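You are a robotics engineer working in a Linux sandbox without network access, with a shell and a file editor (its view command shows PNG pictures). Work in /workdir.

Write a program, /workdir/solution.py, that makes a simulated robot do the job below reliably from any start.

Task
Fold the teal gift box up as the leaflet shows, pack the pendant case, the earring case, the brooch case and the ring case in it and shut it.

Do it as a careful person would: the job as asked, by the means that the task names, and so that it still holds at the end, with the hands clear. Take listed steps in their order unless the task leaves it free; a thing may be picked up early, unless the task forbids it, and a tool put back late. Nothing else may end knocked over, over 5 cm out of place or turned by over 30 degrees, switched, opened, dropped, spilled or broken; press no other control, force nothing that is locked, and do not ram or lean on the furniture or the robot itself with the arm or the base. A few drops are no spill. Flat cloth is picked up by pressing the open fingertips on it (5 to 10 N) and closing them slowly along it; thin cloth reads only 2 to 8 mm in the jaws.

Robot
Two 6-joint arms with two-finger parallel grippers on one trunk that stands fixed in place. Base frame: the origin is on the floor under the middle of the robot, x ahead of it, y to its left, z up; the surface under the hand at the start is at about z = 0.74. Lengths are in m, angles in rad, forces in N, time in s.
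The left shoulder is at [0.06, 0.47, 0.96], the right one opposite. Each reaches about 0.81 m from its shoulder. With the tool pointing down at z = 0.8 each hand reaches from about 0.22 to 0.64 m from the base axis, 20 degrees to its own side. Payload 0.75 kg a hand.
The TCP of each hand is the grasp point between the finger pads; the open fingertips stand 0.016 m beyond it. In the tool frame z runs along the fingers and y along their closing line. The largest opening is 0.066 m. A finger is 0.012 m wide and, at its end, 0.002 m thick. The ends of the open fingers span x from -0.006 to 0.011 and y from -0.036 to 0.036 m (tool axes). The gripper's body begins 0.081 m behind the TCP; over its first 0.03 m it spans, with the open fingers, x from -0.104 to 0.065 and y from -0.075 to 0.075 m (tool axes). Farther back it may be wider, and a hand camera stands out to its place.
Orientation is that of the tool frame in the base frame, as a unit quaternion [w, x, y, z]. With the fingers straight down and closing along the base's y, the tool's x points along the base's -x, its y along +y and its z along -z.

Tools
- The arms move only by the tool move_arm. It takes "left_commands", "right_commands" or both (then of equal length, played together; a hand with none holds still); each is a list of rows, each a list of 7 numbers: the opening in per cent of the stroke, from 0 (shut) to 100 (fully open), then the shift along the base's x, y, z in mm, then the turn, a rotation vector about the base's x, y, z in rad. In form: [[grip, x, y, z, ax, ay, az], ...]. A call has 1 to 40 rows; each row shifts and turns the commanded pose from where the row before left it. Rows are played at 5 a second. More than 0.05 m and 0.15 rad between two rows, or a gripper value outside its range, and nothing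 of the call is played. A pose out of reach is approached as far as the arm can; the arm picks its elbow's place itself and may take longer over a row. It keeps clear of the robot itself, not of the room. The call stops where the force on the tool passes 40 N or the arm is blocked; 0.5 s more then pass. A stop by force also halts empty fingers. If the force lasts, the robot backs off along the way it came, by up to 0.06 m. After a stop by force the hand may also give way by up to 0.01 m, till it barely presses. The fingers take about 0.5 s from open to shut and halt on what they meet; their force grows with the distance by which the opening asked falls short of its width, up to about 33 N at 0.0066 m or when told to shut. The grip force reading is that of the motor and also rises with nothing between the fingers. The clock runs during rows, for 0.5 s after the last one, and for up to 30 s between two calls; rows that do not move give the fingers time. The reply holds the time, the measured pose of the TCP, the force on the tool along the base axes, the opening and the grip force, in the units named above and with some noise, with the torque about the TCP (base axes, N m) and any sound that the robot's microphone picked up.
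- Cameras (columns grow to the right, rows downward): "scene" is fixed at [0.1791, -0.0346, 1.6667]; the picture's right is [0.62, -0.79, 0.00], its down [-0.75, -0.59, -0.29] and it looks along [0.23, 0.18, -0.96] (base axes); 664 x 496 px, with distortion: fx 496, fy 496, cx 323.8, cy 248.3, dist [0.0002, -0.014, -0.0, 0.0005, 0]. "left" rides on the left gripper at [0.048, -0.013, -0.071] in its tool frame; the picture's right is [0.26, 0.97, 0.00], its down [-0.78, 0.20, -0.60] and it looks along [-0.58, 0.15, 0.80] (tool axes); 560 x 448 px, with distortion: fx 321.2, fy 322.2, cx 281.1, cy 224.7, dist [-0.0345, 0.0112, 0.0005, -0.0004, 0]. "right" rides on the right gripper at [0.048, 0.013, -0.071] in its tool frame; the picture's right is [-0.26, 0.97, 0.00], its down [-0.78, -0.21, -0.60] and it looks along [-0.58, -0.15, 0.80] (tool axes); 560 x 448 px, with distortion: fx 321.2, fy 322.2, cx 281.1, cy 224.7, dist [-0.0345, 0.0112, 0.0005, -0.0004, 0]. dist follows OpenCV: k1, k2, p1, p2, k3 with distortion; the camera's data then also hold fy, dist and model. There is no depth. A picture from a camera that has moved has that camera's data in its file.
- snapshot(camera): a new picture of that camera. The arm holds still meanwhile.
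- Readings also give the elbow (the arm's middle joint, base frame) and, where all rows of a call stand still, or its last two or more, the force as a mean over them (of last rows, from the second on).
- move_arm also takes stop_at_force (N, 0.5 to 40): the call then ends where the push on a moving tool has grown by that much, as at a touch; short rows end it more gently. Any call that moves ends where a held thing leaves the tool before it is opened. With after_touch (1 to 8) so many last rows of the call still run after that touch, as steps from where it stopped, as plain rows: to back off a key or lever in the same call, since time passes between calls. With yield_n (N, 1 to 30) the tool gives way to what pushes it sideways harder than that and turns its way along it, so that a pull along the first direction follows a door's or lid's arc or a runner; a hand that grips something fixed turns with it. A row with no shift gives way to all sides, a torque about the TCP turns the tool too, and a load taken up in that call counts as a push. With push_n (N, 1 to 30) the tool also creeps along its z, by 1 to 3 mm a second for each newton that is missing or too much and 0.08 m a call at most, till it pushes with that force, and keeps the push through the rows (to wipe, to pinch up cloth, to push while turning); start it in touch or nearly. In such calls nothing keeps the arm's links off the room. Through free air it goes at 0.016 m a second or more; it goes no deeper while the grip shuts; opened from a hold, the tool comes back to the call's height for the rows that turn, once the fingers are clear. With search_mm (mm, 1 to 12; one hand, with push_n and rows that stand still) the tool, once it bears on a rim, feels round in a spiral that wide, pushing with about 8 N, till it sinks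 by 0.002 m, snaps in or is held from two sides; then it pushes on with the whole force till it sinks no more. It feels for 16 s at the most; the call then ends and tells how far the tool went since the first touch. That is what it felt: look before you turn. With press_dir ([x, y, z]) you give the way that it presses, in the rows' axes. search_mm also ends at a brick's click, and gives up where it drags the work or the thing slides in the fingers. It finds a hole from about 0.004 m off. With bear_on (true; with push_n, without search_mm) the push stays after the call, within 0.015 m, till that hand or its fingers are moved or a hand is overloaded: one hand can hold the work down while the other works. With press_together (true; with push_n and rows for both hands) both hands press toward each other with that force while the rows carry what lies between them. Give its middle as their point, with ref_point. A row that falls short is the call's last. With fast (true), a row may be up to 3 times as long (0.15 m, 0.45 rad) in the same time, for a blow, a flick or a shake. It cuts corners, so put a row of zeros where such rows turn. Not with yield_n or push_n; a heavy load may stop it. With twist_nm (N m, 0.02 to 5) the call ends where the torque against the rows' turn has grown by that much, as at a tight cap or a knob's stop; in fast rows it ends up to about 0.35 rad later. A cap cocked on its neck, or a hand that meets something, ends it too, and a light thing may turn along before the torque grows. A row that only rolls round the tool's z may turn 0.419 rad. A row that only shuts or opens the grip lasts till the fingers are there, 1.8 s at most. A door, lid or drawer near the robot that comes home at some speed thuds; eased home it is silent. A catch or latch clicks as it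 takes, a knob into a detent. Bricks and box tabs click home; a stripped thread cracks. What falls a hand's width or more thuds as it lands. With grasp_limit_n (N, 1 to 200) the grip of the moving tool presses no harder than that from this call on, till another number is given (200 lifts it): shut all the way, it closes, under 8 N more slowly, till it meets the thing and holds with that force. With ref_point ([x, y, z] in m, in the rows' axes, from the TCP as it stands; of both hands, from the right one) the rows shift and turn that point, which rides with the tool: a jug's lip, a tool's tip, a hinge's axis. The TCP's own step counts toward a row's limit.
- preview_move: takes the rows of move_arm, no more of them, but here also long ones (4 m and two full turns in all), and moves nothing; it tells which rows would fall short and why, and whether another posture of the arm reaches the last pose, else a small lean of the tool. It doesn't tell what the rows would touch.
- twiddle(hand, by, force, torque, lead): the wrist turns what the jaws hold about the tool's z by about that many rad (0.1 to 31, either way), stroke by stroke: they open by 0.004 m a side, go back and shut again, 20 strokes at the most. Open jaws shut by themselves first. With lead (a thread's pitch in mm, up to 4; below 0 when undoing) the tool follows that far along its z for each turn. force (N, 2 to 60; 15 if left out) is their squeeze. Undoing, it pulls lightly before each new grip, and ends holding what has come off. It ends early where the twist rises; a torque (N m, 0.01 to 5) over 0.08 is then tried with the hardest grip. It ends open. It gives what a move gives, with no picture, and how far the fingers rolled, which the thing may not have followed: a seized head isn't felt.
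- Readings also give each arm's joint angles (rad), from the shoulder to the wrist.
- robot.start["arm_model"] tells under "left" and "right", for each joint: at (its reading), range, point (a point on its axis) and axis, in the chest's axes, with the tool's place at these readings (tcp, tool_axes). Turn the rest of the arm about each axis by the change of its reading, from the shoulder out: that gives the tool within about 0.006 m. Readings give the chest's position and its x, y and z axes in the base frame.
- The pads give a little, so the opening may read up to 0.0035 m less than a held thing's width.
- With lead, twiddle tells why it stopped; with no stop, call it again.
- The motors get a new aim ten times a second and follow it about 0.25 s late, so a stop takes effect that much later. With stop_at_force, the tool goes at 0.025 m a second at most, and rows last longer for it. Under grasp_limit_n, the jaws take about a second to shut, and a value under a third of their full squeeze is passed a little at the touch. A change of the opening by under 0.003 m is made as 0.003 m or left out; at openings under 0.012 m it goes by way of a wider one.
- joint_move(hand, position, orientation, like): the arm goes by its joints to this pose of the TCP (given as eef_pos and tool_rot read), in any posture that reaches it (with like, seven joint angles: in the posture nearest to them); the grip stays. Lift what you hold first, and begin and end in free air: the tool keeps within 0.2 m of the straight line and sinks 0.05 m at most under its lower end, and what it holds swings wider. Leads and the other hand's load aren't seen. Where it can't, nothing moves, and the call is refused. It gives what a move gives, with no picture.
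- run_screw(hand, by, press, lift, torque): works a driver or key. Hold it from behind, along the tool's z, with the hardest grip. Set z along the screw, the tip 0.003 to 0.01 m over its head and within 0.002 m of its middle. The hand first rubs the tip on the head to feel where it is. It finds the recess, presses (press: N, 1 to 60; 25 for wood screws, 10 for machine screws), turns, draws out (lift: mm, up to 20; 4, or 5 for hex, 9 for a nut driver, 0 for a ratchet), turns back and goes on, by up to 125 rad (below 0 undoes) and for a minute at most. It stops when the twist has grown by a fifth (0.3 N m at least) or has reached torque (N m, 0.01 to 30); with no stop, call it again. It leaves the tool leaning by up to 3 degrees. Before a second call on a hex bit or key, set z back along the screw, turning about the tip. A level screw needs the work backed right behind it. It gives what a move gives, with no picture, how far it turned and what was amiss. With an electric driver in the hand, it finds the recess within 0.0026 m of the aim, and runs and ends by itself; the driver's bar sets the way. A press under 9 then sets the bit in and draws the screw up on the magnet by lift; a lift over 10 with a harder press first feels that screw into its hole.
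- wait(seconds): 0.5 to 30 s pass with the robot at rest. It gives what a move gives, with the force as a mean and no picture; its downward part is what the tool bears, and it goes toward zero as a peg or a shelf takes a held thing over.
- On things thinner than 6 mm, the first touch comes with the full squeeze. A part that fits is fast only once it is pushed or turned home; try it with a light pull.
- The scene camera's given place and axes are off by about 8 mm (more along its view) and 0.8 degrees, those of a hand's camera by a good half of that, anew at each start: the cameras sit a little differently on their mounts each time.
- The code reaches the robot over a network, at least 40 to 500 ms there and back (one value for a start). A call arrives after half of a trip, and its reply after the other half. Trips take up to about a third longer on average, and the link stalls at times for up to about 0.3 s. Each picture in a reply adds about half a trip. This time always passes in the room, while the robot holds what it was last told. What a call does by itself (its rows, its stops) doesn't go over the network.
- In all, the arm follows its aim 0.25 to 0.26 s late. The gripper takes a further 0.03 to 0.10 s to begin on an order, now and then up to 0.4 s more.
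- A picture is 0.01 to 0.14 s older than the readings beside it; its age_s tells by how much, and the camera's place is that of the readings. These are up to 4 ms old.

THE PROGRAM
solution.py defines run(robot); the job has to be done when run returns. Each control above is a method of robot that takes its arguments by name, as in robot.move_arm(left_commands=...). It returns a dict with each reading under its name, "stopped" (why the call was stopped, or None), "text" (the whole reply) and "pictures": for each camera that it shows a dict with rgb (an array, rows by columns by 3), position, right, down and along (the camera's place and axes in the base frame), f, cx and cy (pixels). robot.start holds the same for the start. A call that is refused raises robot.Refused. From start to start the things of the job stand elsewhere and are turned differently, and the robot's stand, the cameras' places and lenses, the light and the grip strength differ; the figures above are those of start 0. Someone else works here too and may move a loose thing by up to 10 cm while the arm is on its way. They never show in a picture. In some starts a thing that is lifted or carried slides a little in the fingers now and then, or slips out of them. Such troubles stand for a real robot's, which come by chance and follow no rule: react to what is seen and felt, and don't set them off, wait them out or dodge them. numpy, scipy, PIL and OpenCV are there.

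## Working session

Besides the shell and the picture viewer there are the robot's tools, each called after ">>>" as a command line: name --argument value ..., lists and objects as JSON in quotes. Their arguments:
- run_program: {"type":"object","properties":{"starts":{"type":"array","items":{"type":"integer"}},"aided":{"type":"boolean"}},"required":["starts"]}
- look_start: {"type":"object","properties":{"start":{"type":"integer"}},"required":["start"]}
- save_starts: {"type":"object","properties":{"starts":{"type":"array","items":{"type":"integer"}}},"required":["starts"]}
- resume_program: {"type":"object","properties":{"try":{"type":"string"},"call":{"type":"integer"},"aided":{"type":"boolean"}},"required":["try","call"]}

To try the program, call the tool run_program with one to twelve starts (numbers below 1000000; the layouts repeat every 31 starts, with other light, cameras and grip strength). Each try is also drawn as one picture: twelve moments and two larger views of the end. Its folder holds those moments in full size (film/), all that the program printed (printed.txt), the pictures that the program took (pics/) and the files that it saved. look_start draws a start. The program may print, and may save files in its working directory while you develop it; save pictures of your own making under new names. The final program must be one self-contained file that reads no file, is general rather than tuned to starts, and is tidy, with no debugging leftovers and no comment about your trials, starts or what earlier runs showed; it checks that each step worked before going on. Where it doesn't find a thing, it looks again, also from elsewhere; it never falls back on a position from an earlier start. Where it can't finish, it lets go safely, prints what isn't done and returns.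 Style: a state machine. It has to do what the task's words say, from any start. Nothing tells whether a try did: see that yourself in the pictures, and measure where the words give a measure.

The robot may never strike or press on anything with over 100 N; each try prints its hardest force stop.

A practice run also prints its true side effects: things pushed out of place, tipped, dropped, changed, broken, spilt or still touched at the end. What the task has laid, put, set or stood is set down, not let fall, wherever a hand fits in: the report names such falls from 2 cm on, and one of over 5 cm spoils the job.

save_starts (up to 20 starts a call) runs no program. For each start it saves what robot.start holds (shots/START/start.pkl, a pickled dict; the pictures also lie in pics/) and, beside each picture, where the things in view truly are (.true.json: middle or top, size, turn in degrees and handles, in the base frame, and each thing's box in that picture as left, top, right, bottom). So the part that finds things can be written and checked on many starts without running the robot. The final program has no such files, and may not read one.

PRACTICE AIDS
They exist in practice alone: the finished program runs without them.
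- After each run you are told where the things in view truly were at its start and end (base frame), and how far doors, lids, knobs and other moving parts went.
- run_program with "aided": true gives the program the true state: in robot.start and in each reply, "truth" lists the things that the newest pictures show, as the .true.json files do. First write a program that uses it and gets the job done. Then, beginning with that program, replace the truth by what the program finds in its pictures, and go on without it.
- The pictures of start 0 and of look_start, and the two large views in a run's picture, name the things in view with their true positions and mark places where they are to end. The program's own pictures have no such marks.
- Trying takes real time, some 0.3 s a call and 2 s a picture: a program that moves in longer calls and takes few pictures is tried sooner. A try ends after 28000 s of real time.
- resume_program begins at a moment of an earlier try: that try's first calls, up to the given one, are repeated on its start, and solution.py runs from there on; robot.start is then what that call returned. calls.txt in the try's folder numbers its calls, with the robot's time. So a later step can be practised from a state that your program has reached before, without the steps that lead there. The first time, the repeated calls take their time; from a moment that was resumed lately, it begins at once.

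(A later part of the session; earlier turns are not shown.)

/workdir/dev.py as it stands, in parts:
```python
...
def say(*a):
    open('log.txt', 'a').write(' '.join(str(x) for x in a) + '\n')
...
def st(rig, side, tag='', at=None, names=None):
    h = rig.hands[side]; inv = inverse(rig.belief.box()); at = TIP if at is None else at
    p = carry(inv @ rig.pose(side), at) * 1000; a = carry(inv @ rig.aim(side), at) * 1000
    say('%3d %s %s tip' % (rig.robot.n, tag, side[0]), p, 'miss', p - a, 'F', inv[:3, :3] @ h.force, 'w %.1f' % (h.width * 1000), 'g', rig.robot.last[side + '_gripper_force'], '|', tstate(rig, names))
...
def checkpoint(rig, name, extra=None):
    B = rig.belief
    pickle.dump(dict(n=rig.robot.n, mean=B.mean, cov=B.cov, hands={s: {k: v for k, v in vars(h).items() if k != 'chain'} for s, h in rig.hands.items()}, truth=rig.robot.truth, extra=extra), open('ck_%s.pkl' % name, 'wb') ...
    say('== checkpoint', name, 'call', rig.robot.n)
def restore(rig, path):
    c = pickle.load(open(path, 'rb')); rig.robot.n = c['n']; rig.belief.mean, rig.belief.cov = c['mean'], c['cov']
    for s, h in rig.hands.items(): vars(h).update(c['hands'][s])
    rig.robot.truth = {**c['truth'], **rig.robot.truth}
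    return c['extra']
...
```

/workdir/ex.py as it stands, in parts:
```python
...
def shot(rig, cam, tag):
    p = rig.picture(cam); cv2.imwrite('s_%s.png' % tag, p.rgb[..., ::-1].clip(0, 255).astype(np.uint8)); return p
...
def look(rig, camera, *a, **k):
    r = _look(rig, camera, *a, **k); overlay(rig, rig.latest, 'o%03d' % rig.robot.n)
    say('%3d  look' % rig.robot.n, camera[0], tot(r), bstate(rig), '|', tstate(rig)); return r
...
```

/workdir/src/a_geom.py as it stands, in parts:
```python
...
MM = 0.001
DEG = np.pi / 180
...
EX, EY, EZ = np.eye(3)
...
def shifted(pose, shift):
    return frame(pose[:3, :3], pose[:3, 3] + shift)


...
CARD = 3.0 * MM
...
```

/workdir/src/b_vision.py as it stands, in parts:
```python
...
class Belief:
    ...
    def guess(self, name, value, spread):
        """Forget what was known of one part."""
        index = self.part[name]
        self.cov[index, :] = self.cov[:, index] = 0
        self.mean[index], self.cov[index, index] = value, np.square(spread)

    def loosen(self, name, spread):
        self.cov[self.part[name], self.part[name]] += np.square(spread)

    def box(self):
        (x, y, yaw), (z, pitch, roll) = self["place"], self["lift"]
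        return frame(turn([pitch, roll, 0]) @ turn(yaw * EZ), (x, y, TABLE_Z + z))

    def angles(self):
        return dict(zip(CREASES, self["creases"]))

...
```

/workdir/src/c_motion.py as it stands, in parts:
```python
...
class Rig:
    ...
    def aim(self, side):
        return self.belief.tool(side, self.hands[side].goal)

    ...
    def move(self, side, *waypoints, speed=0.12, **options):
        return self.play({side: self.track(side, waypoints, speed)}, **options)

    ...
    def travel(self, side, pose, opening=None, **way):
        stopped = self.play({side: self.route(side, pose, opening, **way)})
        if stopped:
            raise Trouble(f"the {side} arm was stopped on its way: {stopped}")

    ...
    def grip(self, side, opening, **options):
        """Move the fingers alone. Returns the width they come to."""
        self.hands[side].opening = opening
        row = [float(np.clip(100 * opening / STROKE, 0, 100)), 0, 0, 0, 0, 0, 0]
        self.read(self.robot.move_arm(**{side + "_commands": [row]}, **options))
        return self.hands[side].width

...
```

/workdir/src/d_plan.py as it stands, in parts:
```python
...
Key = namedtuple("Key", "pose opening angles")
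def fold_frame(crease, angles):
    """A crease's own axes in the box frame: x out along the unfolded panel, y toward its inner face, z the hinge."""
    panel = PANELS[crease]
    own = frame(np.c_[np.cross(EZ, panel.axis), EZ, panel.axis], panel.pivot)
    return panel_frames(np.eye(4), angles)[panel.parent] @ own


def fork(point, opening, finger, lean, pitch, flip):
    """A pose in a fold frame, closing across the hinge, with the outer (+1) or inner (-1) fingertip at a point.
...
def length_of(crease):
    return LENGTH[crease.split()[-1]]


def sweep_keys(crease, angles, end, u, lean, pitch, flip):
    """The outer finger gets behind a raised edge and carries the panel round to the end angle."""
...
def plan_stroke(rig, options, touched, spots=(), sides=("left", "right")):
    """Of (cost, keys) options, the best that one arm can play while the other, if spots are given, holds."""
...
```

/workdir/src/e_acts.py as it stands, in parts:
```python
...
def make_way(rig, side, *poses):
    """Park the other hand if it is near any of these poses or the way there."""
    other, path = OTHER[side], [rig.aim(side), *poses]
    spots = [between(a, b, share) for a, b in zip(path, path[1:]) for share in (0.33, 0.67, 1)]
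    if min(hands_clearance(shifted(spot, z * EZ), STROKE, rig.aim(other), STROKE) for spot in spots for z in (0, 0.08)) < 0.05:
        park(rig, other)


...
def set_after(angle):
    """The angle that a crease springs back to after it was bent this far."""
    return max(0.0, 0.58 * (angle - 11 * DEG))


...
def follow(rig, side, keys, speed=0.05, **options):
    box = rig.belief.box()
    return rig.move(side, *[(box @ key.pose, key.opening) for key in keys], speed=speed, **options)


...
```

```bash
cd /workdir && cat src/d_plan.py src/e_acts.py
```

```text
# ---------------------------------------------------------------- room for the hands

class Hull:
    """A convex piece of the hand as half-spaces, with points along its edges."""

    def __init__(self, corners, spacing):
        hull = ConvexHull(corners)
        planes = np.unique(hull.equations.round(6), axis=0)
        self.normals, self.offsets = planes[:, :3], -planes[:, 3]
        on = abs(corners @ self.normals.T - self.offsets) < 1e-5
        self.points = np.concatenate([
            np.linspace(corners[i], corners[j], int(np.linalg.norm(corners[i] - corners[j]) / spacing) + 2)
            for i, j in combinations(hull.vertices, 2) if (on[i] & on[j]).sum() >= 2])

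    def distance(self, points):
        return (points @ self.normals.T - self.offsets).max(axis=1)


FINGERS = {s: Hull(finger_hull(s, 0.0), 4 * MM) for s in (1, -1)}
PALM_HULLS = [Hull(part, 15 * MM) for part in PALM]
PALM_POINTS = np.concatenate([hull.points for hull in PALM_HULLS])
BODY_X, BODY_Z = 0.185, 0.91               # the robot's own platform reaches this far and this high


def finger_points(opening):
    return np.concatenate([FINGERS[s].points + s * opening / 2 * EY for s in (1, -1)])


def finger_distance(points, opening):
    return np.minimum(*(FINGERS[s].distance(points - s * opening / 2 * EY) for s in (1, -1)))


def palm_distance(points):
    return np.min([hull.distance(points) for hull in PALM_HULLS], axis=0)


class Shape:
    """The blank in one state of folding, for distances to it."""

    def __init__(self, floor, angles):
        self.frames = panel_frames(floor, angles)
        self.solids = [solid for solid in SOLIDS if solid.teal[0]]
        self.edges = [carry(self.frames[s.panel], np.r_[s.points[1::4], s.points[2::4], s.vertices]) for s in self.solids]

    def clearance(self, pose, opening, touched=()):
        """The least gap from the hand to the blank; the fingers may touch the named panels."""
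        back, least = inverse(pose), np.inf
        fingers, palm = carry(pose, finger_points(opening)), carry(pose, PALM_POINTS)
        for solid, edge in zip(self.solids, self.edges):
            local, free = carry(back, edge), solid.panel in touched
            hand = carry(inverse(self.frames[solid.panel]), palm if free else np.r_[palm, fingers])
            least = min(least, (hand @ solid.normals.T - solid.offsets).max(axis=1).min(), palm_distance(local).min(),
                        np.inf if free else finger_distance(local, opening).min())
        return least


def room_clearance(pose, opening):
    """The least gap from the palm to the table and from the hand to the robot's platform."""
    palm = carry(pose, PALM_POINTS)
    hand = np.r_[palm, carry(pose, finger_points(opening)[::3])]
    return min(palm[:, 2].min() - TABLE_Z - 0.025, np.maximum(hand[:, 0] - BODY_X, hand[:, 2] - BODY_Z).min())


def hands_clearance(pose, opening, other, other_opening):
    """The least gap between the two hands."""
    least = np.inf
    for (a, a_opening), (b, b_opening) in permutations([(pose, opening), (other, other_opening)]):
        points = carry(inverse(b) @ a, np.r_[PALM_POINTS, finger_points(a_opening)[::3]])
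        least = min(least, palm_distance(points).min(), finger_distance(points, b_opening).min())
    return least


# ---------------------------------------------------------------- strokes
# Poses of a stroke are given in the box frame, so that they follow the box when it is seen to have moved.

Key = namedtuple("Key", "pose opening angles")


def fold_frame(crease, angles):
    """A crease's own axes in the box frame: x out along the unfolded panel, y toward its inner face, z the hinge."""
    panel = PANELS[crease]
    own = frame(np.c_[np.cross(EZ, panel.axis), EZ, panel.axis], panel.pivot)
    return panel_frames(np.eye(4), angles)[panel.parent] @ own


def fork(point, opening, finger, lean, pitch, flip):
    """A pose in a fold frame, closing across the hinge, with the outer (+1) or inner (-1) fingertip at a point.

    The hand leans outward by `lean` and along the hinge by `pitch`; `flip` turns it half round.
    """
    across = np.array([np.cos(lean), -np.sin(lean), 0])
    along = -np.cos(pitch) * np.array([np.sin(lean), np.cos(lean), 0]) - np.sin(pitch) * EZ
    pose = tool_pose(point, along, flip * across, TIP + flip * finger * opening / 2 * EY)
    return shifted(pose, 5 * MM * abs(pose[1, 0]) * EY)


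def seated(pose, points, angle, length, span=(-1, 1)):
    """The pose moved square to a panel (at this angle in its fold frame) till these tool points just touch its back."""
    radial, inward = np.array([np.cos(angle), np.sin(angle), 0]), np.array([-np.sin(angle), np.cos(angle), 0])
    spots = carry(pose, points)
    over = (spots @ radial < length) & (spots[:, 2] > span[0]) & (spots[:, 2] < span[1])
    return shifted(pose, -inward * ((spots[over] @ inward).max() + CARD / 2)) if over.any() else pose


LENGTH = {"side": 40.1 * MM, "wing": 32.2 * MM, "flap": 31.5 * MM, "inner": 39.4 * MM}


def length_of(crease):
    return LENGTH[crease.split()[-1]]


def sweep_keys(crease, angles, end, u, lean, pitch, flip):
    """The outer finger gets behind a raised edge and carries the panel round to the end angle."""
    length, start, opening, keys = length_of(crease), angles[crease], 0.05, []
    base, slope = fold_frame(crease, angles), np.pi / 2 - lean - 5 * DEG
    for angle in np.linspace(start, end, int((end - start) / (11 * DEG)) + 2):
        edge = length * np.array([np.cos(angle), np.sin(angle)]) + CARD / 2 * np.array([np.sin(angle), -np.cos(angle)])
        way = max(angle, slope)
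        overlap = min(0.3 * length, (edge[1] + MM - 2 * MM * np.sin(lean)) / np.sin(way))
        pose = fork((*(edge - overlap * np.array([np.cos(way), np.sin(way)])), u), opening, 1, lean, pitch, flip)
        if angle > slope:
            pose = seated(pose, FINGERS[flip].points + flip * opening / 2 * EY, angle, length)
        keys.append(Key(base @ pose, opening, {**angles, crease: angle}))
    beside = shifted(keys[0].pose, 6 * MM * base[:3, 0])
    return [Key(shifted(beside, 25 * MM * EZ), opening, angles), Key(beside, opening, angles)] + keys


def hold_poses(rig, side, spots):
    """Poses in the box frame in which a shut hand presses on one of these spots, best first."""
    box, chain, found = rig.belief.box(), rig.hands[side].chain, []
    for spot in spots:
        point = carry(box, spot)
        home = np.arctan2(*(chain.shoulder - point)[1::-1])
        for lean, veer in [(0, 0)] + list(product((20, 35, 50), (0, -40, 40, -80, 80))):
            way = turn((home + veer * DEG) * EZ)
            for spin in (0, 90, 180, 270):
                rot = way @ turn(lean * DEG * EY) @ turn(spin * DEG * EZ) @ DOWN
                low = min(finger_points(0.0), key=lambda p: rot[2] @ p)
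                pose = frame(rot, point - rot @ (TIP if lean == 0 else low))
                room = min(chain.room(chain.joints(shifted(pose, z * EZ))) for z in (-0.01, 0.05))
                if room > 0.08 and room_clearance(pose, 0.0) > 0:
                    found.append((min(room, 0.4) - lean / 250, inverse(box) @ pose))
    return [pose for _, pose in sorted(found, key=lambda entry: -entry[0])]


Plan = namedtuple("Plan", "side keys holder hold")
OTHER = {"left": "right", "right": "left"}


def plan_stroke(rig, options, touched, spots=(), sides=("left", "right")):
    """Of (cost, keys) options, the best that one arm can play while the other, if spots are given, holds."""
    box, ranked, holds = rig.belief.box(), [], {}
    for (cost, keys), side in product(options, sides):
        chain, sample = rig.hands[side].chain, keys[::3] + keys[-1:]
        path = [chain.joints(box @ key.pose) for key in sample]
        room = min(map(chain.room, path))
        if room > 0.08 and abs(np.diff(path, axis=0)).max() < 1.5:
            ranked.append((cost - min(room, 0.4), side, keys, sample))
    for _, side, keys, sample in sorted(ranked, key=lambda entry: entry[0]):
        if min(room_clearance(box @ key.pose, key.opening) for key in sample) < 0:
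            continue
        shapes = [Shape(np.eye(4), key.angles) for key in sample]
        if any(shape.clearance(key.pose, key.opening, touched) < 3 * MM for shape, key in zip(shapes, sample)):
            continue
        if not spots:
            return Plan(side, keys, None, None)
        holder = OTHER[side]
        if holder not in holds:
            flat = [name for name in PANELS if shapes[0].frames[name][2, 2] > 0.995]
            holds[holder] = [pose for pose in hold_poses(rig, holder, spots)
                             if all(shape.clearance(pose, 0.0, flat) > 5 * MM for shape in shapes)]
        for hold in holds[holder]:
            if all(hands_clearance(key.pose, key.opening, hold, 0.0) > 0.03 for key in sample):
                return Plan(side, keys, holder, hold)
    return None


# ---------------------------------------------------------------- looking at the box

SIGHT = {"left": unit([-0.72, 0.15, 0.68]), "right": unit([-0.72, -0.15, 0.68])}    # clear of the fingers, tool axes
LENS = np.array([0.048, 0.0, -0.071])


def view_poses(rig, side, target, distances, leans=(0, 25, 45)):
    """(pose, joints) from which this hand's camera sees a point, with room all round the hand."""
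    chain, found = rig.hands[side].chain, []
    shape = Shape(rig.belief.box(), rig.belief.angles())
    home = np.arctan2(*(chain.shoulder - target)[1::-1])
    for distance, lean, veer, spin in product(distances, leans, (0, -60, 60), range(0, 360, 60)):
        if lean or not veer:
            rot = (turn((home + veer * DEG) * EZ) @ turn(lean * DEG * EY) @ turn(spin * DEG * EZ) @ turn(40 * DEG * EY)
                   @ DOWN)
            pose = frame(rot, target - rot @ (LENS + distance * SIGHT[side]))
            q = chain.joints(pose)
            if (chain.room(q) > 0.15 and pose[2, 3] > TABLE_Z + 0.09 and room_clearance(pose, STROKE) > 0.02
                    and shape.clearance(pose, STROKE) > 0.02):
                found.append((pose, q))
    return found


def parking(side):
    sign = 1 if side == "left" else -1
    return frame(turn(-sign * 0.3 * EZ) @ DOWN, (0.32, sign * 0.42, TABLE_Z + 0.17))


def park(rig, *sides):
    tracks = {side: rig.route(side, parking(side)) for side in sides if gap(rig.aim(side), parking(side))[0] > 0.01}
    if tracks:
        rig.play(tracks)


def make_way(rig, side, *poses):
    """Park the other hand if it is near any of these poses or the way there."""
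    other, path = OTHER[side], [rig.aim(side), *poses]
    spots = [between(a, b, share) for a, b in zip(path, path[1:]) for share in (0.33, 0.67, 1)]
    if min(hands_clearance(shifted(spot, z * EZ), STROKE, rig.aim(other), STROKE) for spot in spots for z in (0, 0.08)) < 0.05:
        park(rig, other)


def look(rig, camera, creases=()):
    """Take a picture and bring the box's estimate up to date. Returns the edge counts, or None if it is not seen."""
    belief, picture = rig.belief, rig.picture(camera)
    counts = belief.try_fit(picture)
    for reach in ((0.025, 15 * DEG), (0.125, 45 * DEG)):
        if counts is None:
            mean, cov = belief.mean.copy(), belief.cov.copy()
            belief.search([picture], reach, creases)
            counts = belief.try_fit(picture)
            if counts is None:
                belief.mean, belief.cov = mean, cov
    rig.latest = picture
    return counts


def survey(rig, side, count):
    """Look at the blank from postures as unlike as can be, which shows the arm's own errors."""
    views = view_poses(rig, side, rig.belief.box()[:3, 3], (0.22, 0.30))
    taken = [rig.hands[side].q]
    chosen = []
    for _ in range(min(count, len(views))):
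        pose, q = max(views, key=lambda view: min(np.linalg.norm((view[1] - q) * (2, 2, 2, 1, 1.5, 0.6)) for q in taken))
        taken.append(q)
        chosen.append((pose, q))
    while chosen:
        pose, _ = chosen.pop(int(np.argmin([abs(q - rig.hands[side].q).max() for _, q in chosen])))
        make_way(rig, side, pose)
        rig.travel(side, pose, STROKE, height=0.11)
        look(rig, side)
        yield


# ---------------------------------------------------------------- folding

def set_after(angle):
    """The angle that a crease springs back to after it was bent this far."""
    return max(0.0, 0.58 * (angle - 11 * DEG))


def bend_for(rest):
    return min(rest / 0.58 + 11 * DEG, 178 * DEG)


def press(rig, side, hold):
    """Put the shut fingers on the blank and bear down on it."""
    pose = rig.belief.box() @ hold
    make_way(rig, side, pose)
    rig.travel(side, shifted(pose, 12 * MM * EZ), 0.0, approach=-0.03 * EZ)
    rig.move(side, shifted(pose, -4 * MM * EZ), speed=0.03)
    rig.belief.loosen("place", [3 * MM, 3 * MM, 0.01])


def follow(rig, side, keys, speed=0.05, **options):
    box = rig.belief.box()
    return rig.move(side, *[(box @ key.pose, key.opening) for key in keys], speed=speed, **options)


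def lift_keys(crease, angles, end, u, pitch, flip, inside):
    """One finger stands on the blank, the other takes a flat panel by its edge; tilting the hand raises the edge."""
    length, base, keys = length_of(crease), fold_frame(crease, angles), []
    opening = min(length + inside + 5 * MM, STROKE)

    def key(tilt, height, width, angle):
        pose = fork((length + 4.5 * MM - opening + (opening - width) / 2, CARD / 2 + height, u), width, -1, -tilt, pitch, flip)
        return Key(base @ pose, width, {**angles, crease: angle})

    level, held = -CARD / opening, opening - 9 * MM
    keys = [key(level, 30 * MM, opening, 0.0), key(level, 9 * MM, opening, 0.0), key(level, -5 * MM, opening, 0.0)]
    for angle in np.linspace(0, end, 5)[1:]:
        tilt = np.arctan2(length * np.sin(angle) - CARD, held - length + length * np.cos(angle))
        keys.append(key(tilt, -9 * MM, held, angle))
    return keys


def lift_edge(rig, crease, end, us, inside=0.02):
    angles = rig.belief.angles()
    options = [(abs(pitch) / 100 + abs(u - us[0]) / 500, lift_keys(crease, angles, end, u * MM, pitch * DEG, flip, inside))
               for u in us for pitch in (0, -15, 15, -30, 30) for flip in (1, -1)]
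    plan = plan_stroke(rig, options, [name for name in PANELS if abs(angles.get(name, 0)) < 5 * DEG])
    if plan is None:
        raise Trouble(f"no hand reaches the edge of the {crease}")
    side, keys = plan.side, plan.keys
    make_way(rig, side, rig.belief.box() @ keys[0].pose)
    rig.travel(side, rig.belief.box() @ keys[0].pose, keys[0].opening)
    look(rig, side)
    follow(rig, side, keys[1:2])
    follow(rig, side, keys[2:3], 0.03)
    yield side
    rig.grip(side, 0.0, grasp_limit_n=10)
    yield side
    follow(rig, side, [key._replace(opening=0.0) for key in keys[3:]], 0.04)
    yield side
    rig.grip(side, keys[0].opening, grasp_limit_n=200)
    rig.move(side, shifted(rig.aim(side), 0.03 * EZ), shifted(rig.belief.box() @ keys[0].pose, 0.03 * EZ))
    rig.belief.loosen("place", [6 * MM, 6 * MM, 0.03])
    rig.belief.guess(crease, set_after(end), 8 * DEG)
    look(rig, side, [crease])
    yield side
```

```bash
cd /workdir && cat dev.py ex.py e4.py mk.sh tv.py; ls runs/016_start14; cat runs/016_start14/log.txt | tail -60
```

```text
# ======================================================= dev harness
import pickle, os, time
np.set_printoptions(precision=1, suppress=True, linewidth=220)
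def say(*a):
    open('log.txt', 'a').write(' '.join(str(x) for x in a) + '\n')
SHORT = {'left side': 'Ls', 'right side': 'Rs', 'left front ear': 'LF', 'right front ear': 'RF', 'left back ear': 'LB', 'right back ear': 'RB',
         'front wall': 'fr', 'wall top': 'top', 'inner wall': 'in', 'back wall': 'bk', 'lid': 'lid', 'left lid wing': 'Lw', 'right lid wing': 'Rw', 'lid flap': 'flap'}
MINE = {'front wall': 'front', 'wall top': 'top', 'inner wall': 'inner', 'back wall': 'back', 'lid flap': 'flap', 'left lid wing': 'left wing', 'right lid wing': 'right wing'}
class Recorder:
    def __init__(s, robot):
        s.r = robot; s.start = robot.start; s.Refused = robot.Refused; s.n = 0; s.calls = []; s.truth = {}; s.fresh = set(); s.note(robot.start); s.last = robot.start
    def note(s, r):
        if r.get('truth'):
            t = r['truth']; t = t['things'] if isinstance(t, dict) else t
            s.fresh = {x['name'] for x in t}
            for x in t: s.truth[x['name']] = x
    def __getattr__(s, name):
        f = getattr(s.r, name)
        def call(**kw):
            s.n += 1
            r = f(**kw); s.note(r)
            if 'clock' in r: s.last = r
            ex = [l for l in r['text'].split('\n') if not l.startswith(('clock', 'left_', 'right_', 'chest', 'left joints', 'right joints'))]
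            if name != 'snapshot' and (r.get('stopped') or ex): say('   !', s.n, name, r.get('stopped') or '', ex)
            s.calls.append((s.n, name, kw, {k: v for k, v in r.items() if k not in ('pictures', 'text')}))
            return r
        return call
def tstate(rig, names=None):
    R = rig.robot; o = []
    b = R.truth.get('teal gift box')
    if b: o.append('box %.0f %.0f %.0f y%.0f t%s%s' % (*np.array(b['centre']) * 1000, b['yaw'], b['tilt'], '' if 'teal gift box' in R.fresh else '?'))
    for k, v in SHORT.items():
        t = R.truth.get('teal gift box ' + k)
        if t and (abs(t['now']) > 0.4 if names is None else v in names): o.append('%s %.0f%s' % (v, t['now'], '' if 'teal gift box ' + k in R.fresh else '?'))
    return ' '.join(o)
def st(rig, side, tag='', at=None, names=None):
    h = rig.hands[side]; inv = inverse(rig.belief.box()); at = TIP if at is None else at
    p = carry(inv @ rig.pose(side), at) * 1000; a = carry(inv @ rig.aim(side), at) * 1000
    say('%3d %s %s tip' % (rig.robot.n, tag, side[0]), p, 'miss', p - a, 'F', inv[:3, :3] @ h.force, 'w %.1f' % (h.width * 1000), 'g', rig.robot.last[side + '_gripper_force'], '|', tstate(rig, names))
def overlay(rig, p, name, scale=1):
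    B = rig.belief
    im = np.ascontiguousarray(p.rgb[..., ::-1].clip(0, 255).astype(np.uint8)); im = cv2.resize(im, None, fx=scale, fy=scale, interpolation=cv2.INTER_CUBIC)
    px, ac, _, _ = B.box_edges(p, B.hidden_by_robot(p, B.camera(p), 7))
    if len(px):
        off, ok = p.falling_edges(p.teal, px, ac, np.full(len(px), 2.5), 4)
        for u, o, k in zip(px, off, ok): cv2.circle(im, tuple(np.round(((u + 0.5) * scale - 0.5) * 16).astype(int)), 12, (0, 255, 255) if k and abs(o) < 1.3 else (0, 0, 255), -1, shift=4)
    cv2.imwrite(name + '.png', im)
def checkpoint(rig, name, extra=None):
    B = rig.belief
    pickle.dump(dict(n=rig.robot.n, mean=B.mean, cov=B.cov, hands={s: {k: v for k, v in vars(h).items() if k != 'chain'} for s, h in rig.hands.items()}, truth=rig.robot.truth, extra=extra), open('ck_%s.pkl' % name, 'wb'))
    say('== checkpoint', name, 'call', rig.robot.n)
def restore(rig, path):
    c = pickle.load(open(path, 'rb')); rig.robot.n = c['n']; rig.belief.mean, rig.belief.cov = c['mean'], c['cov']
    for s, h in rig.hands.items(): vars(h).update(c['hands'][s])
    rig.robot.truth = {**c['truth'], **rig.robot.truth}
    return c['extra']
def run(robot):
    import traceback
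    rig = Rig(Recorder(robot))
    try: test(rig)
    except Exception: say(traceback.format_exc()); print(traceback.format_exc()[-600:])
    pickle.dump(rig.robot.calls, open('calls.pkl', 'wb'))
def bp(rig, x, y, z): return carry(rig.belief.box(), np.array([x, y, z]) * MM)
def bv(rig, *v): return rig.belief.box()[:3, :3] @ np.array(v, float)
def tot(r): return '%d/%d' % tuple(np.sum(list(r.values()), 0)) if r else 'FAIL'
def shot(rig, cam, tag):
    p = rig.picture(cam); cv2.imwrite('s_%s.png' % tag, p.rgb[..., ::-1].clip(0, 255).astype(np.uint8)); return p
def sync(rig):
    for k in SHORT:
        t = rig.robot.truth.get('teal gift box ' + k)
        if t: rig.belief.guess(MINE.get(k, k), t['now'] * DEG, 3 * DEG)
def bstate(rig):
    B = rig.belief
    return 'box %.0f %.0f y%.1f ' % tuple(B['place'] * (1000, 1000, 1 / DEG)) + ' '.join('%s %.0f~%.0f' % (v, B.angle(MINE.get(k, k)) / DEG, B.spread(MINE.get(k, k))[0] / DEG) for k, v in SHORT.items() if abs(B.angle(MINE.get(k, k))) > 2 * DEG)
_look = look
def look(rig, camera, *a, **k):
    r = _look(rig, camera, *a, **k); overlay(rig, rig.latest, 'o%03d' % rig.robot.n)
    say('%3d  look' % rig.robot.n, camera[0], tot(r), bstate(rig), '|', tstate(rig)); return r
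def begin(rig):
    B = rig.belief; R = rig.robot
    P = {c: rig.picture(c, R.start) for c in R.start['pictures']}
    pl, sc = find_blank(B, P.values()); B.guess('place', pl, [0.02, 0.02, 0.06])
    say([B.fit_tips(P[h]) for h in ('left', 'right')], [tot(B.try_fit(P[c])) for c in ('left', 'scene', 'right')])
    for s in ('left', 'right'): rig.anchor(s)
    for s in ('right', 'left'):
        for _ in survey(rig, s, 5): pass
SPOTS = [np.array([x, y, 3]) * MM for x in (0, -50, 50) for y in (0, -90, 90, 140)]
def sweep(rig, c, end, us=(0, -35, 35), spots=SPOTS, touched=()):
    B = rig.belief; A = B.angles()
    opts = [(abs(p) / 200 + abs(l - 15) / 200 + abs(u - us[0]) / 500, sweep_keys(c, A, end, u * MM, l * DEG, p * DEG, f)) for u in us for l in (0, 15, 30) for p in (-40, -20, 0, 20, 40) for f in (1, -1)]
    P = plan_stroke(rig, opts, [c, *touched], spots)
    say('plan', c, P.side, P.keys[3].pose[:3, 2], P.hold[:3, 3] * 1000, P.hold[:3, 2])
    press(rig, P.holder, P.hold); st(rig, P.holder, 'hold')
    rig.travel(P.side, B.box() @ P.keys[0].pose, P.keys[0].opening); look(rig, P.side)
    n = len(P.keys)
    for part in (P.keys[1:3], P.keys[3:n // 2], P.keys[n // 2:n - 3], P.keys[n - 3:]):
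        follow(rig, P.side, part); st(rig, P.side, 'to %.0f' % (part[-1].angles[c] / DEG))
    back = [k for k in P.keys[::-1] if k.angles[c] > set_after(end) - 20 * DEG]
    follow(rig, P.side, back, 0.08); st(rig, P.side, 'back')
    rig.move(P.side, shifted(rig.aim(P.side), 0.05 * EZ)); B.guess(c, set_after(end), 8 * DEG); B.loosen('place', [2 * MM, 2 * MM, 0.01]); look(rig, P.side, [c])
    rig.move(P.holder, shifted(rig.aim(P.holder), 0.06 * EZ)); B.loosen('place', [2 * MM, 2 * MM, 0.01])
    return P
def test(rig):
    begin(rig); checkpoint(rig, 'cal')
    for c in ('left side', 'right side'):
        for s in lift_edge(rig, c, 38 * DEG, (0, -35, 35)): st(rig, s, 'lift')
        checkpoint(rig, c[0] + '1')
        sweep(rig, c, 167 * DEG)
        checkpoint(rig, c[0] + '2')
#!/bin/bash
cd /workdir; cat src/[a-z]_*.py dev.py "$@" > solution.py; python3 -m py_compile solution.py
import pickle, time, json, glob
for f in sorted(glob.glob('/workdir/src/[a-z]_*.py')): exec(compile(open(f).read(),f,'exec'))
np.set_printoptions(precision=2,suppress=True,linewidth=200)
def readq(B,r):
    J={}
    for h in ('left','right'):
        w,x,y,z=r[h+'_tool_rot']; J[h]=B.chains[h].joints(frame(Rotation.from_quat([x,y,z,w]).as_matrix(),r[h+'_eef_pos']))
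    return J,{h:r[h+'_gripper_width'] for h in J}
class Fake:
    def __init__(s,i=0):
        import lib; s.start=lib.start(i)
def fakerig(x,y,yaw):
    rig=Rig(Fake()); rig.belief.guess('place',(x,y,yaw*DEG),0.001); return rig
calls.pkl
calls.txt
ck_cal.pkl
ck_l1.pkl
ck_l2.pkl
ck_r1.pkl
ck_r2.pkl
film
film.png
log.txt
o005.png
o007.png
o010.png
o012.png
o014.png
o017.png
o019.png
o021.png
o024.png
o027.png
o030.png
o037.png
o042.png
o049.png
o053.png
o060.png
o065.png
o072.png
pics
printed.txt
solution.py
[np.float64(1.0), np.float64(1.0)] ['363/369', '291/396', 'FAIL']
  5  look r 248/249 box 373 118 y-55.4  | box 374 113 741 y-55 t0
  7  look r 177/181 box 373 118 y-55.2  | box 374 113 741 y-55 t0
 10  look r 115/126 box 373 118 y-55.2  | box 374 113 741 y-55 t0
 12  look r 175/180 box 374 117 y-55.2  | box 374 113 741 y-55 t0
 14  look r 318/355 box 373 113 y-55.2  | box 374 113 741 y-55 t0
 17  look l 189/191 box 373 112 y-55.2  | box 374 113 741 y-55 t0
 19  look l 275/296 box 373 111 y-55.2  | box 374 113 741 y-55 t0
 21  look l 175/176 box 374 111 y-55.3  | box 374 113 741 y-55 t0
 24  look l 243/247 box 374 111 y-55.3  | box 374 113 741 y-55 t0
 27  look l 187/189 box 374 111 y-55.3  | box 374 113 741 y-55 t0
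== checkpoint cal call 27
 30  look l 118/121 box 374 111 y-55.2  | box 374 113 741 y-55 t0
 32 lift l tip [-99.3  -0.2   1.9] miss [-0.9 -0.2  5.4] F [-5.2 -0.1 18.4] w 66.1 g 0.2 | box 374 113 741 y-55 t0
 33 lift l tip [-100.4   -0.     1.9] miss [-2.  -0.   5.4] F [-12.6  -0.8  23.4] w 63.8 g 8.3 | box 374 114 741 y-55 t0
 34 lift l tip [-90.8   0.3  10.5] miss [5.2 0.3 4.8] F [-2.2 -0.8  6.1] w 33.3 g 0.5 | box 371 119 741 y-56 t0
 37  look l 120/121 box 379 108 y-55.7  | box 378 109 741 y-56 t0 Ls 1 LB 1 fr 0
 37 lift l tip [-100.9   -3.    63.2] miss [2.7 0.4 1.7] F [ 5.  -0.4 -1.5] w 65.5 g 0.1 | box 378 109 741 y-56 t0 Ls 1 LB 1 fr 0
== checkpoint l1 call 37
plan left side left [ 0.2 -0.3 -0.9] [ 50.1 -93.7  18.7] [ 0.1  0.3 -0.9]
 40 hold r tip [ 54.6 -88.4   3.6] miss [-0.7  0.9  3.9] F [ 3.1 -5.2  6. ] w 0.0 g 25.9 | box 378 110 742 y-55 t0 Ls 1 LB 1? RB 0
 42  look l 71/71 box 380 110 y-55.5  | box 378 110 741 y-55 t0 Ls 1 LB 1 RB 0?
 43 to 0 l tip [-104.     0.2   10. ] miss [-1.4  0.2  0.9] F [-7.9 -0.7  7. ] w 50.7 g 1.9 | box 378 111 741 y-55 t0 Ls 1 LB 1 RB 0?
 44 to 63 l tip [-77.6  -0.6  32.2] miss [ 0.2 -0.6 -1.1] F [-1.4 -0.  -3. ] w 50.4 g 0.0 | box 385 107 742 y-58 t0 LF 1 RF 1 LB 1 RB 0?
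 45 to 136 l tip [-42.7  -0.9  31.9] miss [ 0.7 -0.9  1.4] F [-4.4 -1.7  1.5] w 50.4 g 0.1 | box 385 107 742 y-58 t0 LF 1 RF 1 LB 1 RB 0?
 46 to 167 l tip [-33.2  -0.6  19.2] miss [ 2.1 -0.6  1.6] F [-4.3 -0.7  2.2] w 50.4 g 0.0 | box 385 107 742 y-58 t0 LF 1 RF 1 LB 1 RB 0?
 47 back l tip [-70.3   0.5  37.3] miss [2.  0.5 1.4] F [ 4.2  1.3 -2.6] w 50.4 g 0.0 | box 385 107 742 y-58 t0 LF 1 RF 1 LB 1 RB 0?
 49  look l 89/105 box 387 109 y-58.1 Ls 23~1 | box 385 107 742 y-58 t0 LF 1 RF 1 LB 1
== checkpoint l2 call 50
 53  look l 91/99 box 384 106 y-58.0 Ls 23~1 | box 383 106 742 y-58 t0 LF 1? RF 1 LB 1?
 55 lift l tip [98.4 -0.4  1.9] miss [ 0.  -0.4  5.4] F [-11.8  -1.1   8. ] w 64.4 g 0.0 | box 383 106 742 y-58 t0 LF 1? RF 1 LB 1?
 56 lift l tip [99.5 -0.2  2. ] miss [ 1.1 -0.2  5.5] F [ 3.6 -0.4 13.4] w 58.0 g 8.8 | box 385 103 741 y-58 t0 LF 1? RF 1 LB 1?
 57 lift l tip [98.9  0.3 11.5] miss [3.  0.3 5.9] F [ 7.5  0.  -0.6] w 34.7 g 0.0 | box 389 97 741 y-57 t0 Rs 0 LF 1? RF 1 LB 1?
 60  look l 95/97 box 384 106 y-57.7 Ls 23~1 | box 384 106 741 y-58 t0 Rs 0 LF 1? RF 1 LB 1?
 60 lift l tip [97.7 -1.3 61.9] miss [-0.4 -0.5  0.3] F [-11.4  -1.2   0.9] w 64.7 g 0.1 | box 384 106 741 y-58 t0 Rs 0 LF 1? RF 1 LB 1?
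== checkpoint r1 call 60
plan right side right [-0.2  0.3 -0.9] [-51.5  93.7  19. ] [ 0. -0. -1.]
 63 hold l tip [-48.9  91.7   3.9] miss [1.1 1.7 4.9] F [-3.3 -0.5  8.5] w 0.0 g 23.7 | box 384 106 741 y-58 t0 Rs 0 LF 1? RF 1? LB 1
 65  look r 116/117 box 385 106 y-57.8 Ls 23~1 | box 384 106 741 y-58 t0 Rs 0 LF 1? RF 1 LB 1
 66 to -1 r tip [103.8 -37.1   8.8] miss [ 0.9 -2.1 -0.3] F [ 1.3 -4.6  1.9] w 50.1 g 0.1 | box 384 106 741 y-58 t0 Rs 0 LF 1? RF 1 LB 1
 67 to 62 r tip [ 99.  -37.   20.1] miss [ 20.7  -2.  -12.9] F [ 9.7 -4.5 -4.6] w 51.5 g 4.0 | box 383 107 747 y-58 t5 Rs 4 LF 1? RF 1 LB 5 RB 4 bk 5
 68 to 135 r tip [ 45.6 -34.7  30.4] miss [ 2.   0.3 -0.2] F [ 3.6 -7.2  0.8] w 50.1 g 0.1 | box 382 109 742 y-59 t0 Rs 0 LF 1? RF 1 LB 1 RB 4?
 69 to 167 r tip [ 37.5 -34.3  17.3] miss [ 2.2  0.7 -0.2] F [ 4.1 -5.7  1.4] w 50.1 g 0.1 | box 382 109 742 y-59 t0 Rs 0 LF 1? RF 1 LB 1 RB 4?
 70 back r tip [ 72.7 -34.8  33.6] miss [-0.   0.2 -2.1] F [-4.1  8.5 -2.8] w 50.1 g 0.1 | box 382 109 742 y-59 t0 Rs 0 LF 1? RF 1 LB 1 RB 1
 72  look r FAIL box 385 106 y-57.8 Ls 23~1 Rs 90~8 | box 382 109 742 y-59 t0 Rs 0 LF 1? RF 1 LB 1 RB 1
== checkpoint r2 call 73
```

View /workdir/start0/pics/000_scene.png

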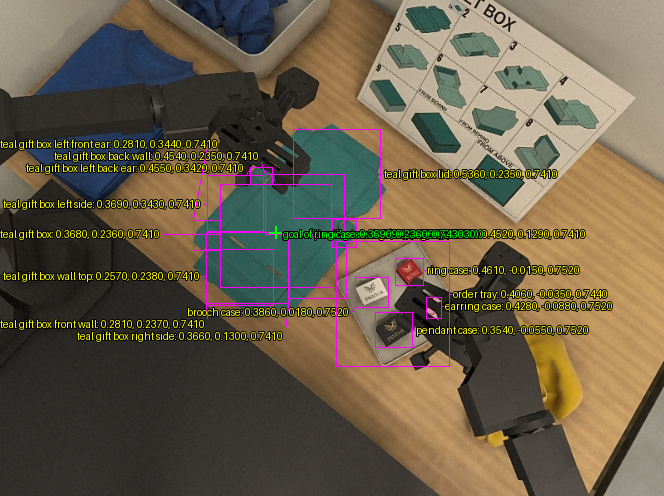

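```bash
cd /workdir && sed -n 28,40p runs/016_start14/calls.txt | cut -c1-160; cat > e5.py <<'EOF'
def edge_at(L, a): return L * np.array([np.cos(a), np.sin(a)]) + CARD / 2 * np.array([np.sin(a), -np.cos(a)])
def lift2_keys(c, A, end, u, lean, pitch, flip, L=None):
    L = L or length_of(c); base = fold_frame(c, A)
    def key(xy, o, a): return Key(base @ fork((*xy, u), o, 1, lean, pitch, flip), o, {**A, c: a})
    K = [key((L + 5 * MM, h * MM), 0.05, 0.0) for h in (30, 8, -4.5)]
    return K + [key(edge_at(L, a), 0.04, a) for a in np.linspace(0, end, 6)[1:]]
def press2(rig, side, hold, depth=8 * MM):
    pose = rig.belief.box() @ hold
    make_way(rig, side, pose)
    rig.travel(side, shifted(pose, 12 * MM * EZ), 0.0, approach=-0.03 * EZ)
    rig.move(side, shifted(pose, -depth * EZ), speed=0.03)
    rig.belief.loosen("place", [3 * MM, 3 * MM, 0.01])
def lift_sweep(rig, c, spots, end=172 * DEG, us=(0, -30, 30), F=6):
    B = rig.belief; A = B.angles(); mid = 55 * DEG
    opts = []
    for u in us:
        for p in (-40, -20, 0, 20, 40):
            for f in (1, -1):
                opts.append((abs(p) / 200 + abs(u - us[0]) / 500, lift2_keys(c, A, mid, u * MM, 10 * DEG, p * DEG, f) + sweep_keys(c, {**A, c: set_after(mid)}, end, u * MM, 20 * DEG, p * DEG, f)[1:]))
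    P = plan_stroke(rig, opts, [c], spots); K = P.keys; s = P.side
    say('plan', c, s, K[3].pose[:3, 2], K[3].pose[:3, 3] * 1000, P.hold[:3, 3] * 1000, P.hold[:3, 2])
    press2(rig, P.holder, P.hold); st(rig, P.holder, 'hold')
    rig.travel(s, B.box() @ K[0].pose, K[0].opening); look(rig, s)
    follow(rig, s, K[1:2]); follow(rig, s, K[2:3], 0.03); st(rig, s, 'down')
    rig.grip(s, 0.0, grasp_limit_n=F); st(rig, s, 'shut')
    for part in (K[3:4], K[4:6], K[6:8]):
        follow(rig, s, [k._replace(opening=0.0) for k in part], 0.025); st(rig, s, 'to %.0f' % (part[-1].angles[c] / DEG))
    rig.grip(s, 0.05, grasp_limit_n=200); st(rig, s, 'open')
    K = K[8:]; n = len(K)
    for part in (K[:2], K[2:n // 2], K[n // 2:n - 4], K[n - 4:n - 2], K[n - 2:]):
        follow(rig, s, part); st(rig, s, 'to %.0f' % (part[-1].angles[c] / DEG))
    shot(rig, 'scene', c[0] + 'over')
    back = [k for k in K[::-1] if k.angles[c] > set_after(end) - 20 * DEG]
    follow(rig, s, back, 0.08); st(rig, s, 'back')
    rig.move(s, shifted(rig.aim(s), 0.05 * EZ)); B.guess(c, set_after(end), 8 * DEG); B.loosen('place', [2 * MM, 2 * MM, 0.01]); look(rig, s, [c])
    rig.move(P.holder, shifted(rig.aim(P.holder), 0.06 * EZ)); B.loosen('place', [2 * MM, 2 * MM, 0.01])
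def test(rig):
    restore(rig, '/workdir/runs/016_start14/ck_cal.pkl')
    for c, s in (('left side', 1), ('right side', -1)):
        lift_sweep(rig, c, [np.array([s * x, y, 3]) * MM for x in (55, 30) for y in (0, -40, 40)])
        checkpoint(rig, c[0])
EOF
./mk.sh ex.py e5.py
```

```text
28 91.8 s move_arm
29 95.3 s move_arm
30 95.4 s snapshot
31 96.8 s move_arm
32 98.0 s move_arm
33 103.7 s move_arm
34 106.0 s move_arm
35 107.0 s move_arm
36 109.0 s move_arm
37 109.2 s snapshot
38 113.6 s move_arm
39 118.7 s move_arm
40 119.9 s move_arm
```

>>> resume_program --try "016_start14" --call 27 --aided true

```text
start 14: the program ran to its end; ended at 168 s after 44 calls; force stops 0; side effects: none; picture: runs/017_start14/film.png
truly, at the start (base frame, m): teal gift box middle [0.374, 0.113, 0.741], turned -55.0 degrees; pendant case middle [0.412, -0.235, 0.752], turned 6.0 degrees; teal gift box inside top [0.376, 0.114, 0.743], turned -55.0 degrees; earring case middle [0.494, -0.232, 0.752], turned -4.0 degrees; brooch case middle [0.409, -0.155, 0.752], turned -1.0 degrees; ring case middle [0.491, -0.152, 0.752], turned 10.0 degrees; order tray middle [0.451, -0.193, 0.744], turned 2.0 degrees; polishing cloth middle [0.458, -0.447, 0.756], its own corners [[0.374, -0.413, 0.741], [0.354, -0.495, 0.742], [0.524, -0.445, 0.741], [0.495, -0.322, 0.741]], 32% lying open; teal gift box front wall middle [0.303, 0.063, 0.741], turned to -0.0 degrees (shut 90.0, open 0.0); teal gift box wall top middle [0.284, 0.05, 0.741], turned to -0.0 degrees (shut 90.0, open 0.0); teal gift box inner wall middle [0.265, 0.037, 0.741], turned to 0.0 degrees (shut 90.0, open 0.0); teal gift box left front ear middle [0.241, 0.15, 0.741], turned to -0.0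 degrees (shut 90.0, open 0.0); teal gift box left side middle [0.313, 0.2, 0.741], turned to 0.0 degrees (shut 90.0, open 0.0); teal gift box right front ear middle [0.363, -0.025, 0.741], turned to -0.0 degrees (shut 90.0, open 0.0); teal gift box right side middle [0.435, 0.026, 0.741], turned to 0.0 degrees (shut 90.0, open 0.0); teal gift box back wall middle [0.445, 0.163, 0.741], turned to -0.0 degrees (shut 90.0, open 0.0)
truly, at the end (base frame, m): teal gift box middle [0.38, 0.113, 0.742], turned -56.0 degrees; pendant case middle [0.412, -0.235, 0.752], turned 6.0 degrees; teal gift box inside top [0.382, 0.113, 0.743], turned -56.0 degrees; earring case middle [0.494, -0.232, 0.752], turned -4.0 degrees; brooch case middle [0.409, -0.155, 0.752], turned -1.0 degrees; ring case middle [0.491, -0.152, 0.752], turned 10.0 degrees; teal gift box left back ear middle [0.393, 0.249, 0.742], turned to 0.2 degrees (shut 90.0, open 0.0); teal gift box left side middle [0.321, 0.201, 0.742], turned to 0.2 degrees (shut 90.0, open 0.0); teal gift box back wall middle [0.452, 0.161, 0.742], turned to 0.1 degrees (shut 90.0, open 0.0); teal gift box right side middle [0.44, 0.024, 0.742], turned to 0.0 degrees (shut 90.0, open 0.0); teal gift box right front ear middle [0.366, -0.025, 0.742], turned to 0.0 degrees (shut 90.0, open 0.0); teal gift box front wall middle [0.308, 0.064, 0.742], turned to 0.0 degrees (shut 90.0, open 0.0); teal gift box left lid wing middle [0.468, 0.288, 0.742], turned to 0.0 degrees (shut 90.0, open 0.0); teal gift box wall top middle [0.289, 0.051, 0.742], turned to -0.0 degrees (shut 90.0, open 0.0); teal gift box left front ear middle [0.248, 0.152, 0.742], turned to 0.0 degrees (shut 90.0, open 0.0); teal gift box lid middle [0.52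, 0.206, 0.742], turned to -0.2 degrees (shut 90.0, open 0.0)
truly, parts that move: teal gift box front wall turns from 90 (shut) to 0 (open) degrees: -0 at the start, -0 to -0 on the way, 0 at the end; teal gift box wall top turns from 90 (shut) to 0 (open) degrees: -0 at the start, -0 to -0 on the way, -0 at the end; teal gift box inner wall turns from 90 (shut) to 0 (open) degrees: 0 at the start, 0 to 0 on the way, -0 at the end; teal gift box left front ear turns from 90 (shut) to 0 (open) degrees: -0 at the start, -0 to -0 on the way, 0 at the end; teal gift box left side turns from 90 (shut) to 0 (open) degrees: 0 at the start, 0 to 0.2 on the way, 0.2 at the end; teal gift box right front ear turns from 90 (shut) to 0 (open) degrees: -0 at the start, -0 to -0 on the way, 0 at the end; teal gift box right side turns from 90 (shut) to 0 (open) degrees: 0 at the start, 0 to 4.4 on the way, 0 at the end; teal gift box back wall turns from 90 (shut) to 0 (open) degrees: -0 at the start, -0 to 0.3 on the way, 0.1 at the end
```

```bash
cd /workdir && cat > L <<'EOF'
#!/bin/bash
d=$(ls -d /workdir/runs/*/ | tail -1); echo $d; cat $d/log.txt | cut -c1-${1:-200}
EOF
chmod +x L; ./L
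```

```text
/workdir/runs/017_start14/
plan left side left [ 0.2 -0.3 -0.9] [-108.7    9.2   26.3] [ 61.3 -44.2  17.3] [-0.5  0.3 -0.8]
 31 hold r tip [ 50.8 -42.3   3.9] miss [-0.5  1.5  7.7] F [ 3.4 -7.6  7.3] w 0.0 g 24.4 | box 375 115 741 y-55 t0
 33  look l 71/73 box 377 115 y-55.2  | box 376 116 741 y-55 t0
 35 down l tip [-105.2    1.8    7.7] miss [1.6 1.8 4.7] F [-8.4 -1.9 15.3] w 50.7 g 1.8 | box 376 117 741 y-55 t0
 36 shut l tip [-107.     2.     7.3] miss [-0.1  2.   4.3] F [-12.7  -0.3  22.3] w 46.8 g 4.0 | box 376 117 741 y-55 t0
 37 to 11 l tip [-105.6    2.3   14.7] miss [0.7 2.3 1.9] F [ 1.7  0.5 -3.1] w 33.9 g 0.0 | box 376 118 741 y-55 t0
 38 to 33 l tip [-100.9   -0.4   28.5] miss [ 0.3 -0.4  1.2] F [ 0.9  0.2 -1.7] w 0.0 g 18.6 | box 376 118 741 y-55 t0
 39 to 55 l tip [-91.7   1.6  39.3] miss [-0.8  1.6  0.6] F [-1.1 -0.1 -4. ] w 0.0 g 18.9 | box 376 118 741 y-55 t0
 40 open l tip [-90.6   1.1  40.7] miss [0.3 1.1 2.1] F [ 0.4  0.4 -3.1] w 50.1 g 0.1 | box 376 118 741 y-55 t0
 41 to 26 l tip [-95.   -0.7  17.1] miss [-0.3 -0.7  0.4] F [-3.6 -1.1  2. ] w 50.1 g 0.1 | box 376 118 741 y-55 t0
 42 to 88 l tip [-65.3  -0.8  39.4] miss [ 0.5 -0.8 -0.3] F [-5.  -1.6  1.2] w 50.1 g 0.0 | box 376 118 741 y-55 t0
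 43 to 130 l tip [-46.4   0.1  35.8] miss [-0.1  0.1  1.4] F [-4.3 -1.1  1.3] w 50.1 g 0.1 | box 376 118 741 y-55 t0
 44 to 151 l tip [-38.2  -0.2  27.7] miss [ 1.  -0.2  0.9] F [-3.7 -1.3  2.3] w 50.1 g 0.0 | box 376 118 741 y-55 t0
 45 to 172 l tip [-35.4   0.8  19.5] miss [-0.1  0.8  1.9] F [-4.  -0.4  2.7] w 50.1 g 0.1 | box 376 118 741 y-55 t0
 47 back l tip [-70.2   1.   37.9] miss [ 0.7  1.  -0.7] F [ 5.5  1.1 -2.1] w 50.1 g 0.1 | box 376 118 741 y-55 t0
 49  look l 111/125 box 376 121 y-55.5 Ls 24~1 | box 376 118 741 y-55 t0
== checkpoint l call 50
plan right side right [-0.2  0.3 -0.9] [109.2 -31.7  29. ] [-56.9  44.1  18.4] [ 0.1 -0.3 -0.9]
 52 hold l tip [-51.1  36.1   5.4] miss [2.  0.4 8.7] F [-10.5  -3.3  17.3] w 0.0 g 25.4 | box 379 113 741 y-55 t0
 54  look r 113/115 box 377 113 y-55.6 Ls 24~1 | box 380 113 741 y-55 t0
 56 down r tip [107.8 -30.2   6.7] miss [ 0.9 -0.2  3.6] F [ 1.6 -6.2  8.8] w 49.8 g 0.4 | box 380 112 741 y-55 t0
 57 shut r tip [120.7 -27.3   3.3] miss [13.8  2.7  0.3] F [ 9.1 -6.8 10.3] w 14.0 g 6.5 | box 381 112 741 y-55 t0
 58 to 11 r tip [121.7 -29.9   6. ] miss [15.4  0.1 -6.8] F [ 5.4  3.3 -4.9] w 10.6 g 4.7 | box 380 112 741 y-56 t0 Rs 4
 59 to 33 r tip [101.  -32.1  25.4] miss [-0.1 -2.1 -1.9] F [ 0.3 -1.1 -3.5] w 0.0 g 12.3 | box 380 112 741 y-56 t0
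 60 to 55 r tip [ 91.9 -30.6  37.2] miss [ 1.  -0.6 -1.4] F [ 0.6 -0.9 -3.2] w 0.0 g 12.4 | box 380 112 741 y-56 t0
 61 open r tip [ 91.6 -30.   38.4] miss [ 0.7  0.  -0.2] F [-1.2  2.6 -2.6] w 50.1 g 0.1 | box 380 112 741 y-56 t0
 62 to 26 r tip [ 96.4 -29.3  16.4] miss [ 1.8  0.7 -0.3] F [ 4.  -6.2  2.2] w 50.1 g 0.1 | box 380 112 741 y-56 t0
 63 to 88 r tip [ 65.9 -29.5  39. ] miss [ 0.   0.5 -0.6] F [ 3.1 -7.5  0.9] w 50.1 g 0.0 | box 381 112 741 y-56 t0
 64 to 130 r tip [ 48.1 -30.9  34.7] miss [ 1.8 -0.9  0.3] F [ 2.6 -5.4  2. ] w 50.1 g 0.1 | box 381 112 741 y-56 t0
 65 to 151 r tip [ 40.4 -29.5  27.6] miss [1.2 0.5 0.8] F [ 3.  -6.9  2. ] w 50.1 g 0.0 | box 381 112 741 y-56 t0
 66 to 172 r tip [ 36.4 -30.1  17.4] miss [ 1.  -0.1 -0.1] F [ 3.6 -6.7  2.3] w 50.1 g 0.0 | box 381 112 741 y-56 t0
 68 back r tip [ 70.6 -30.8  36.9] miss [-0.3 -0.8 -1.7] F [-2.8  8.2 -2. ] w 50.1 g 0.1 | box 381 112 741 y-56 t0
 70  look r FAIL box 377 113 y-55.6 Ls 24~1 Rs 93~8 | box 381 112 741 y-56 t0
== checkpoint r call 71
```

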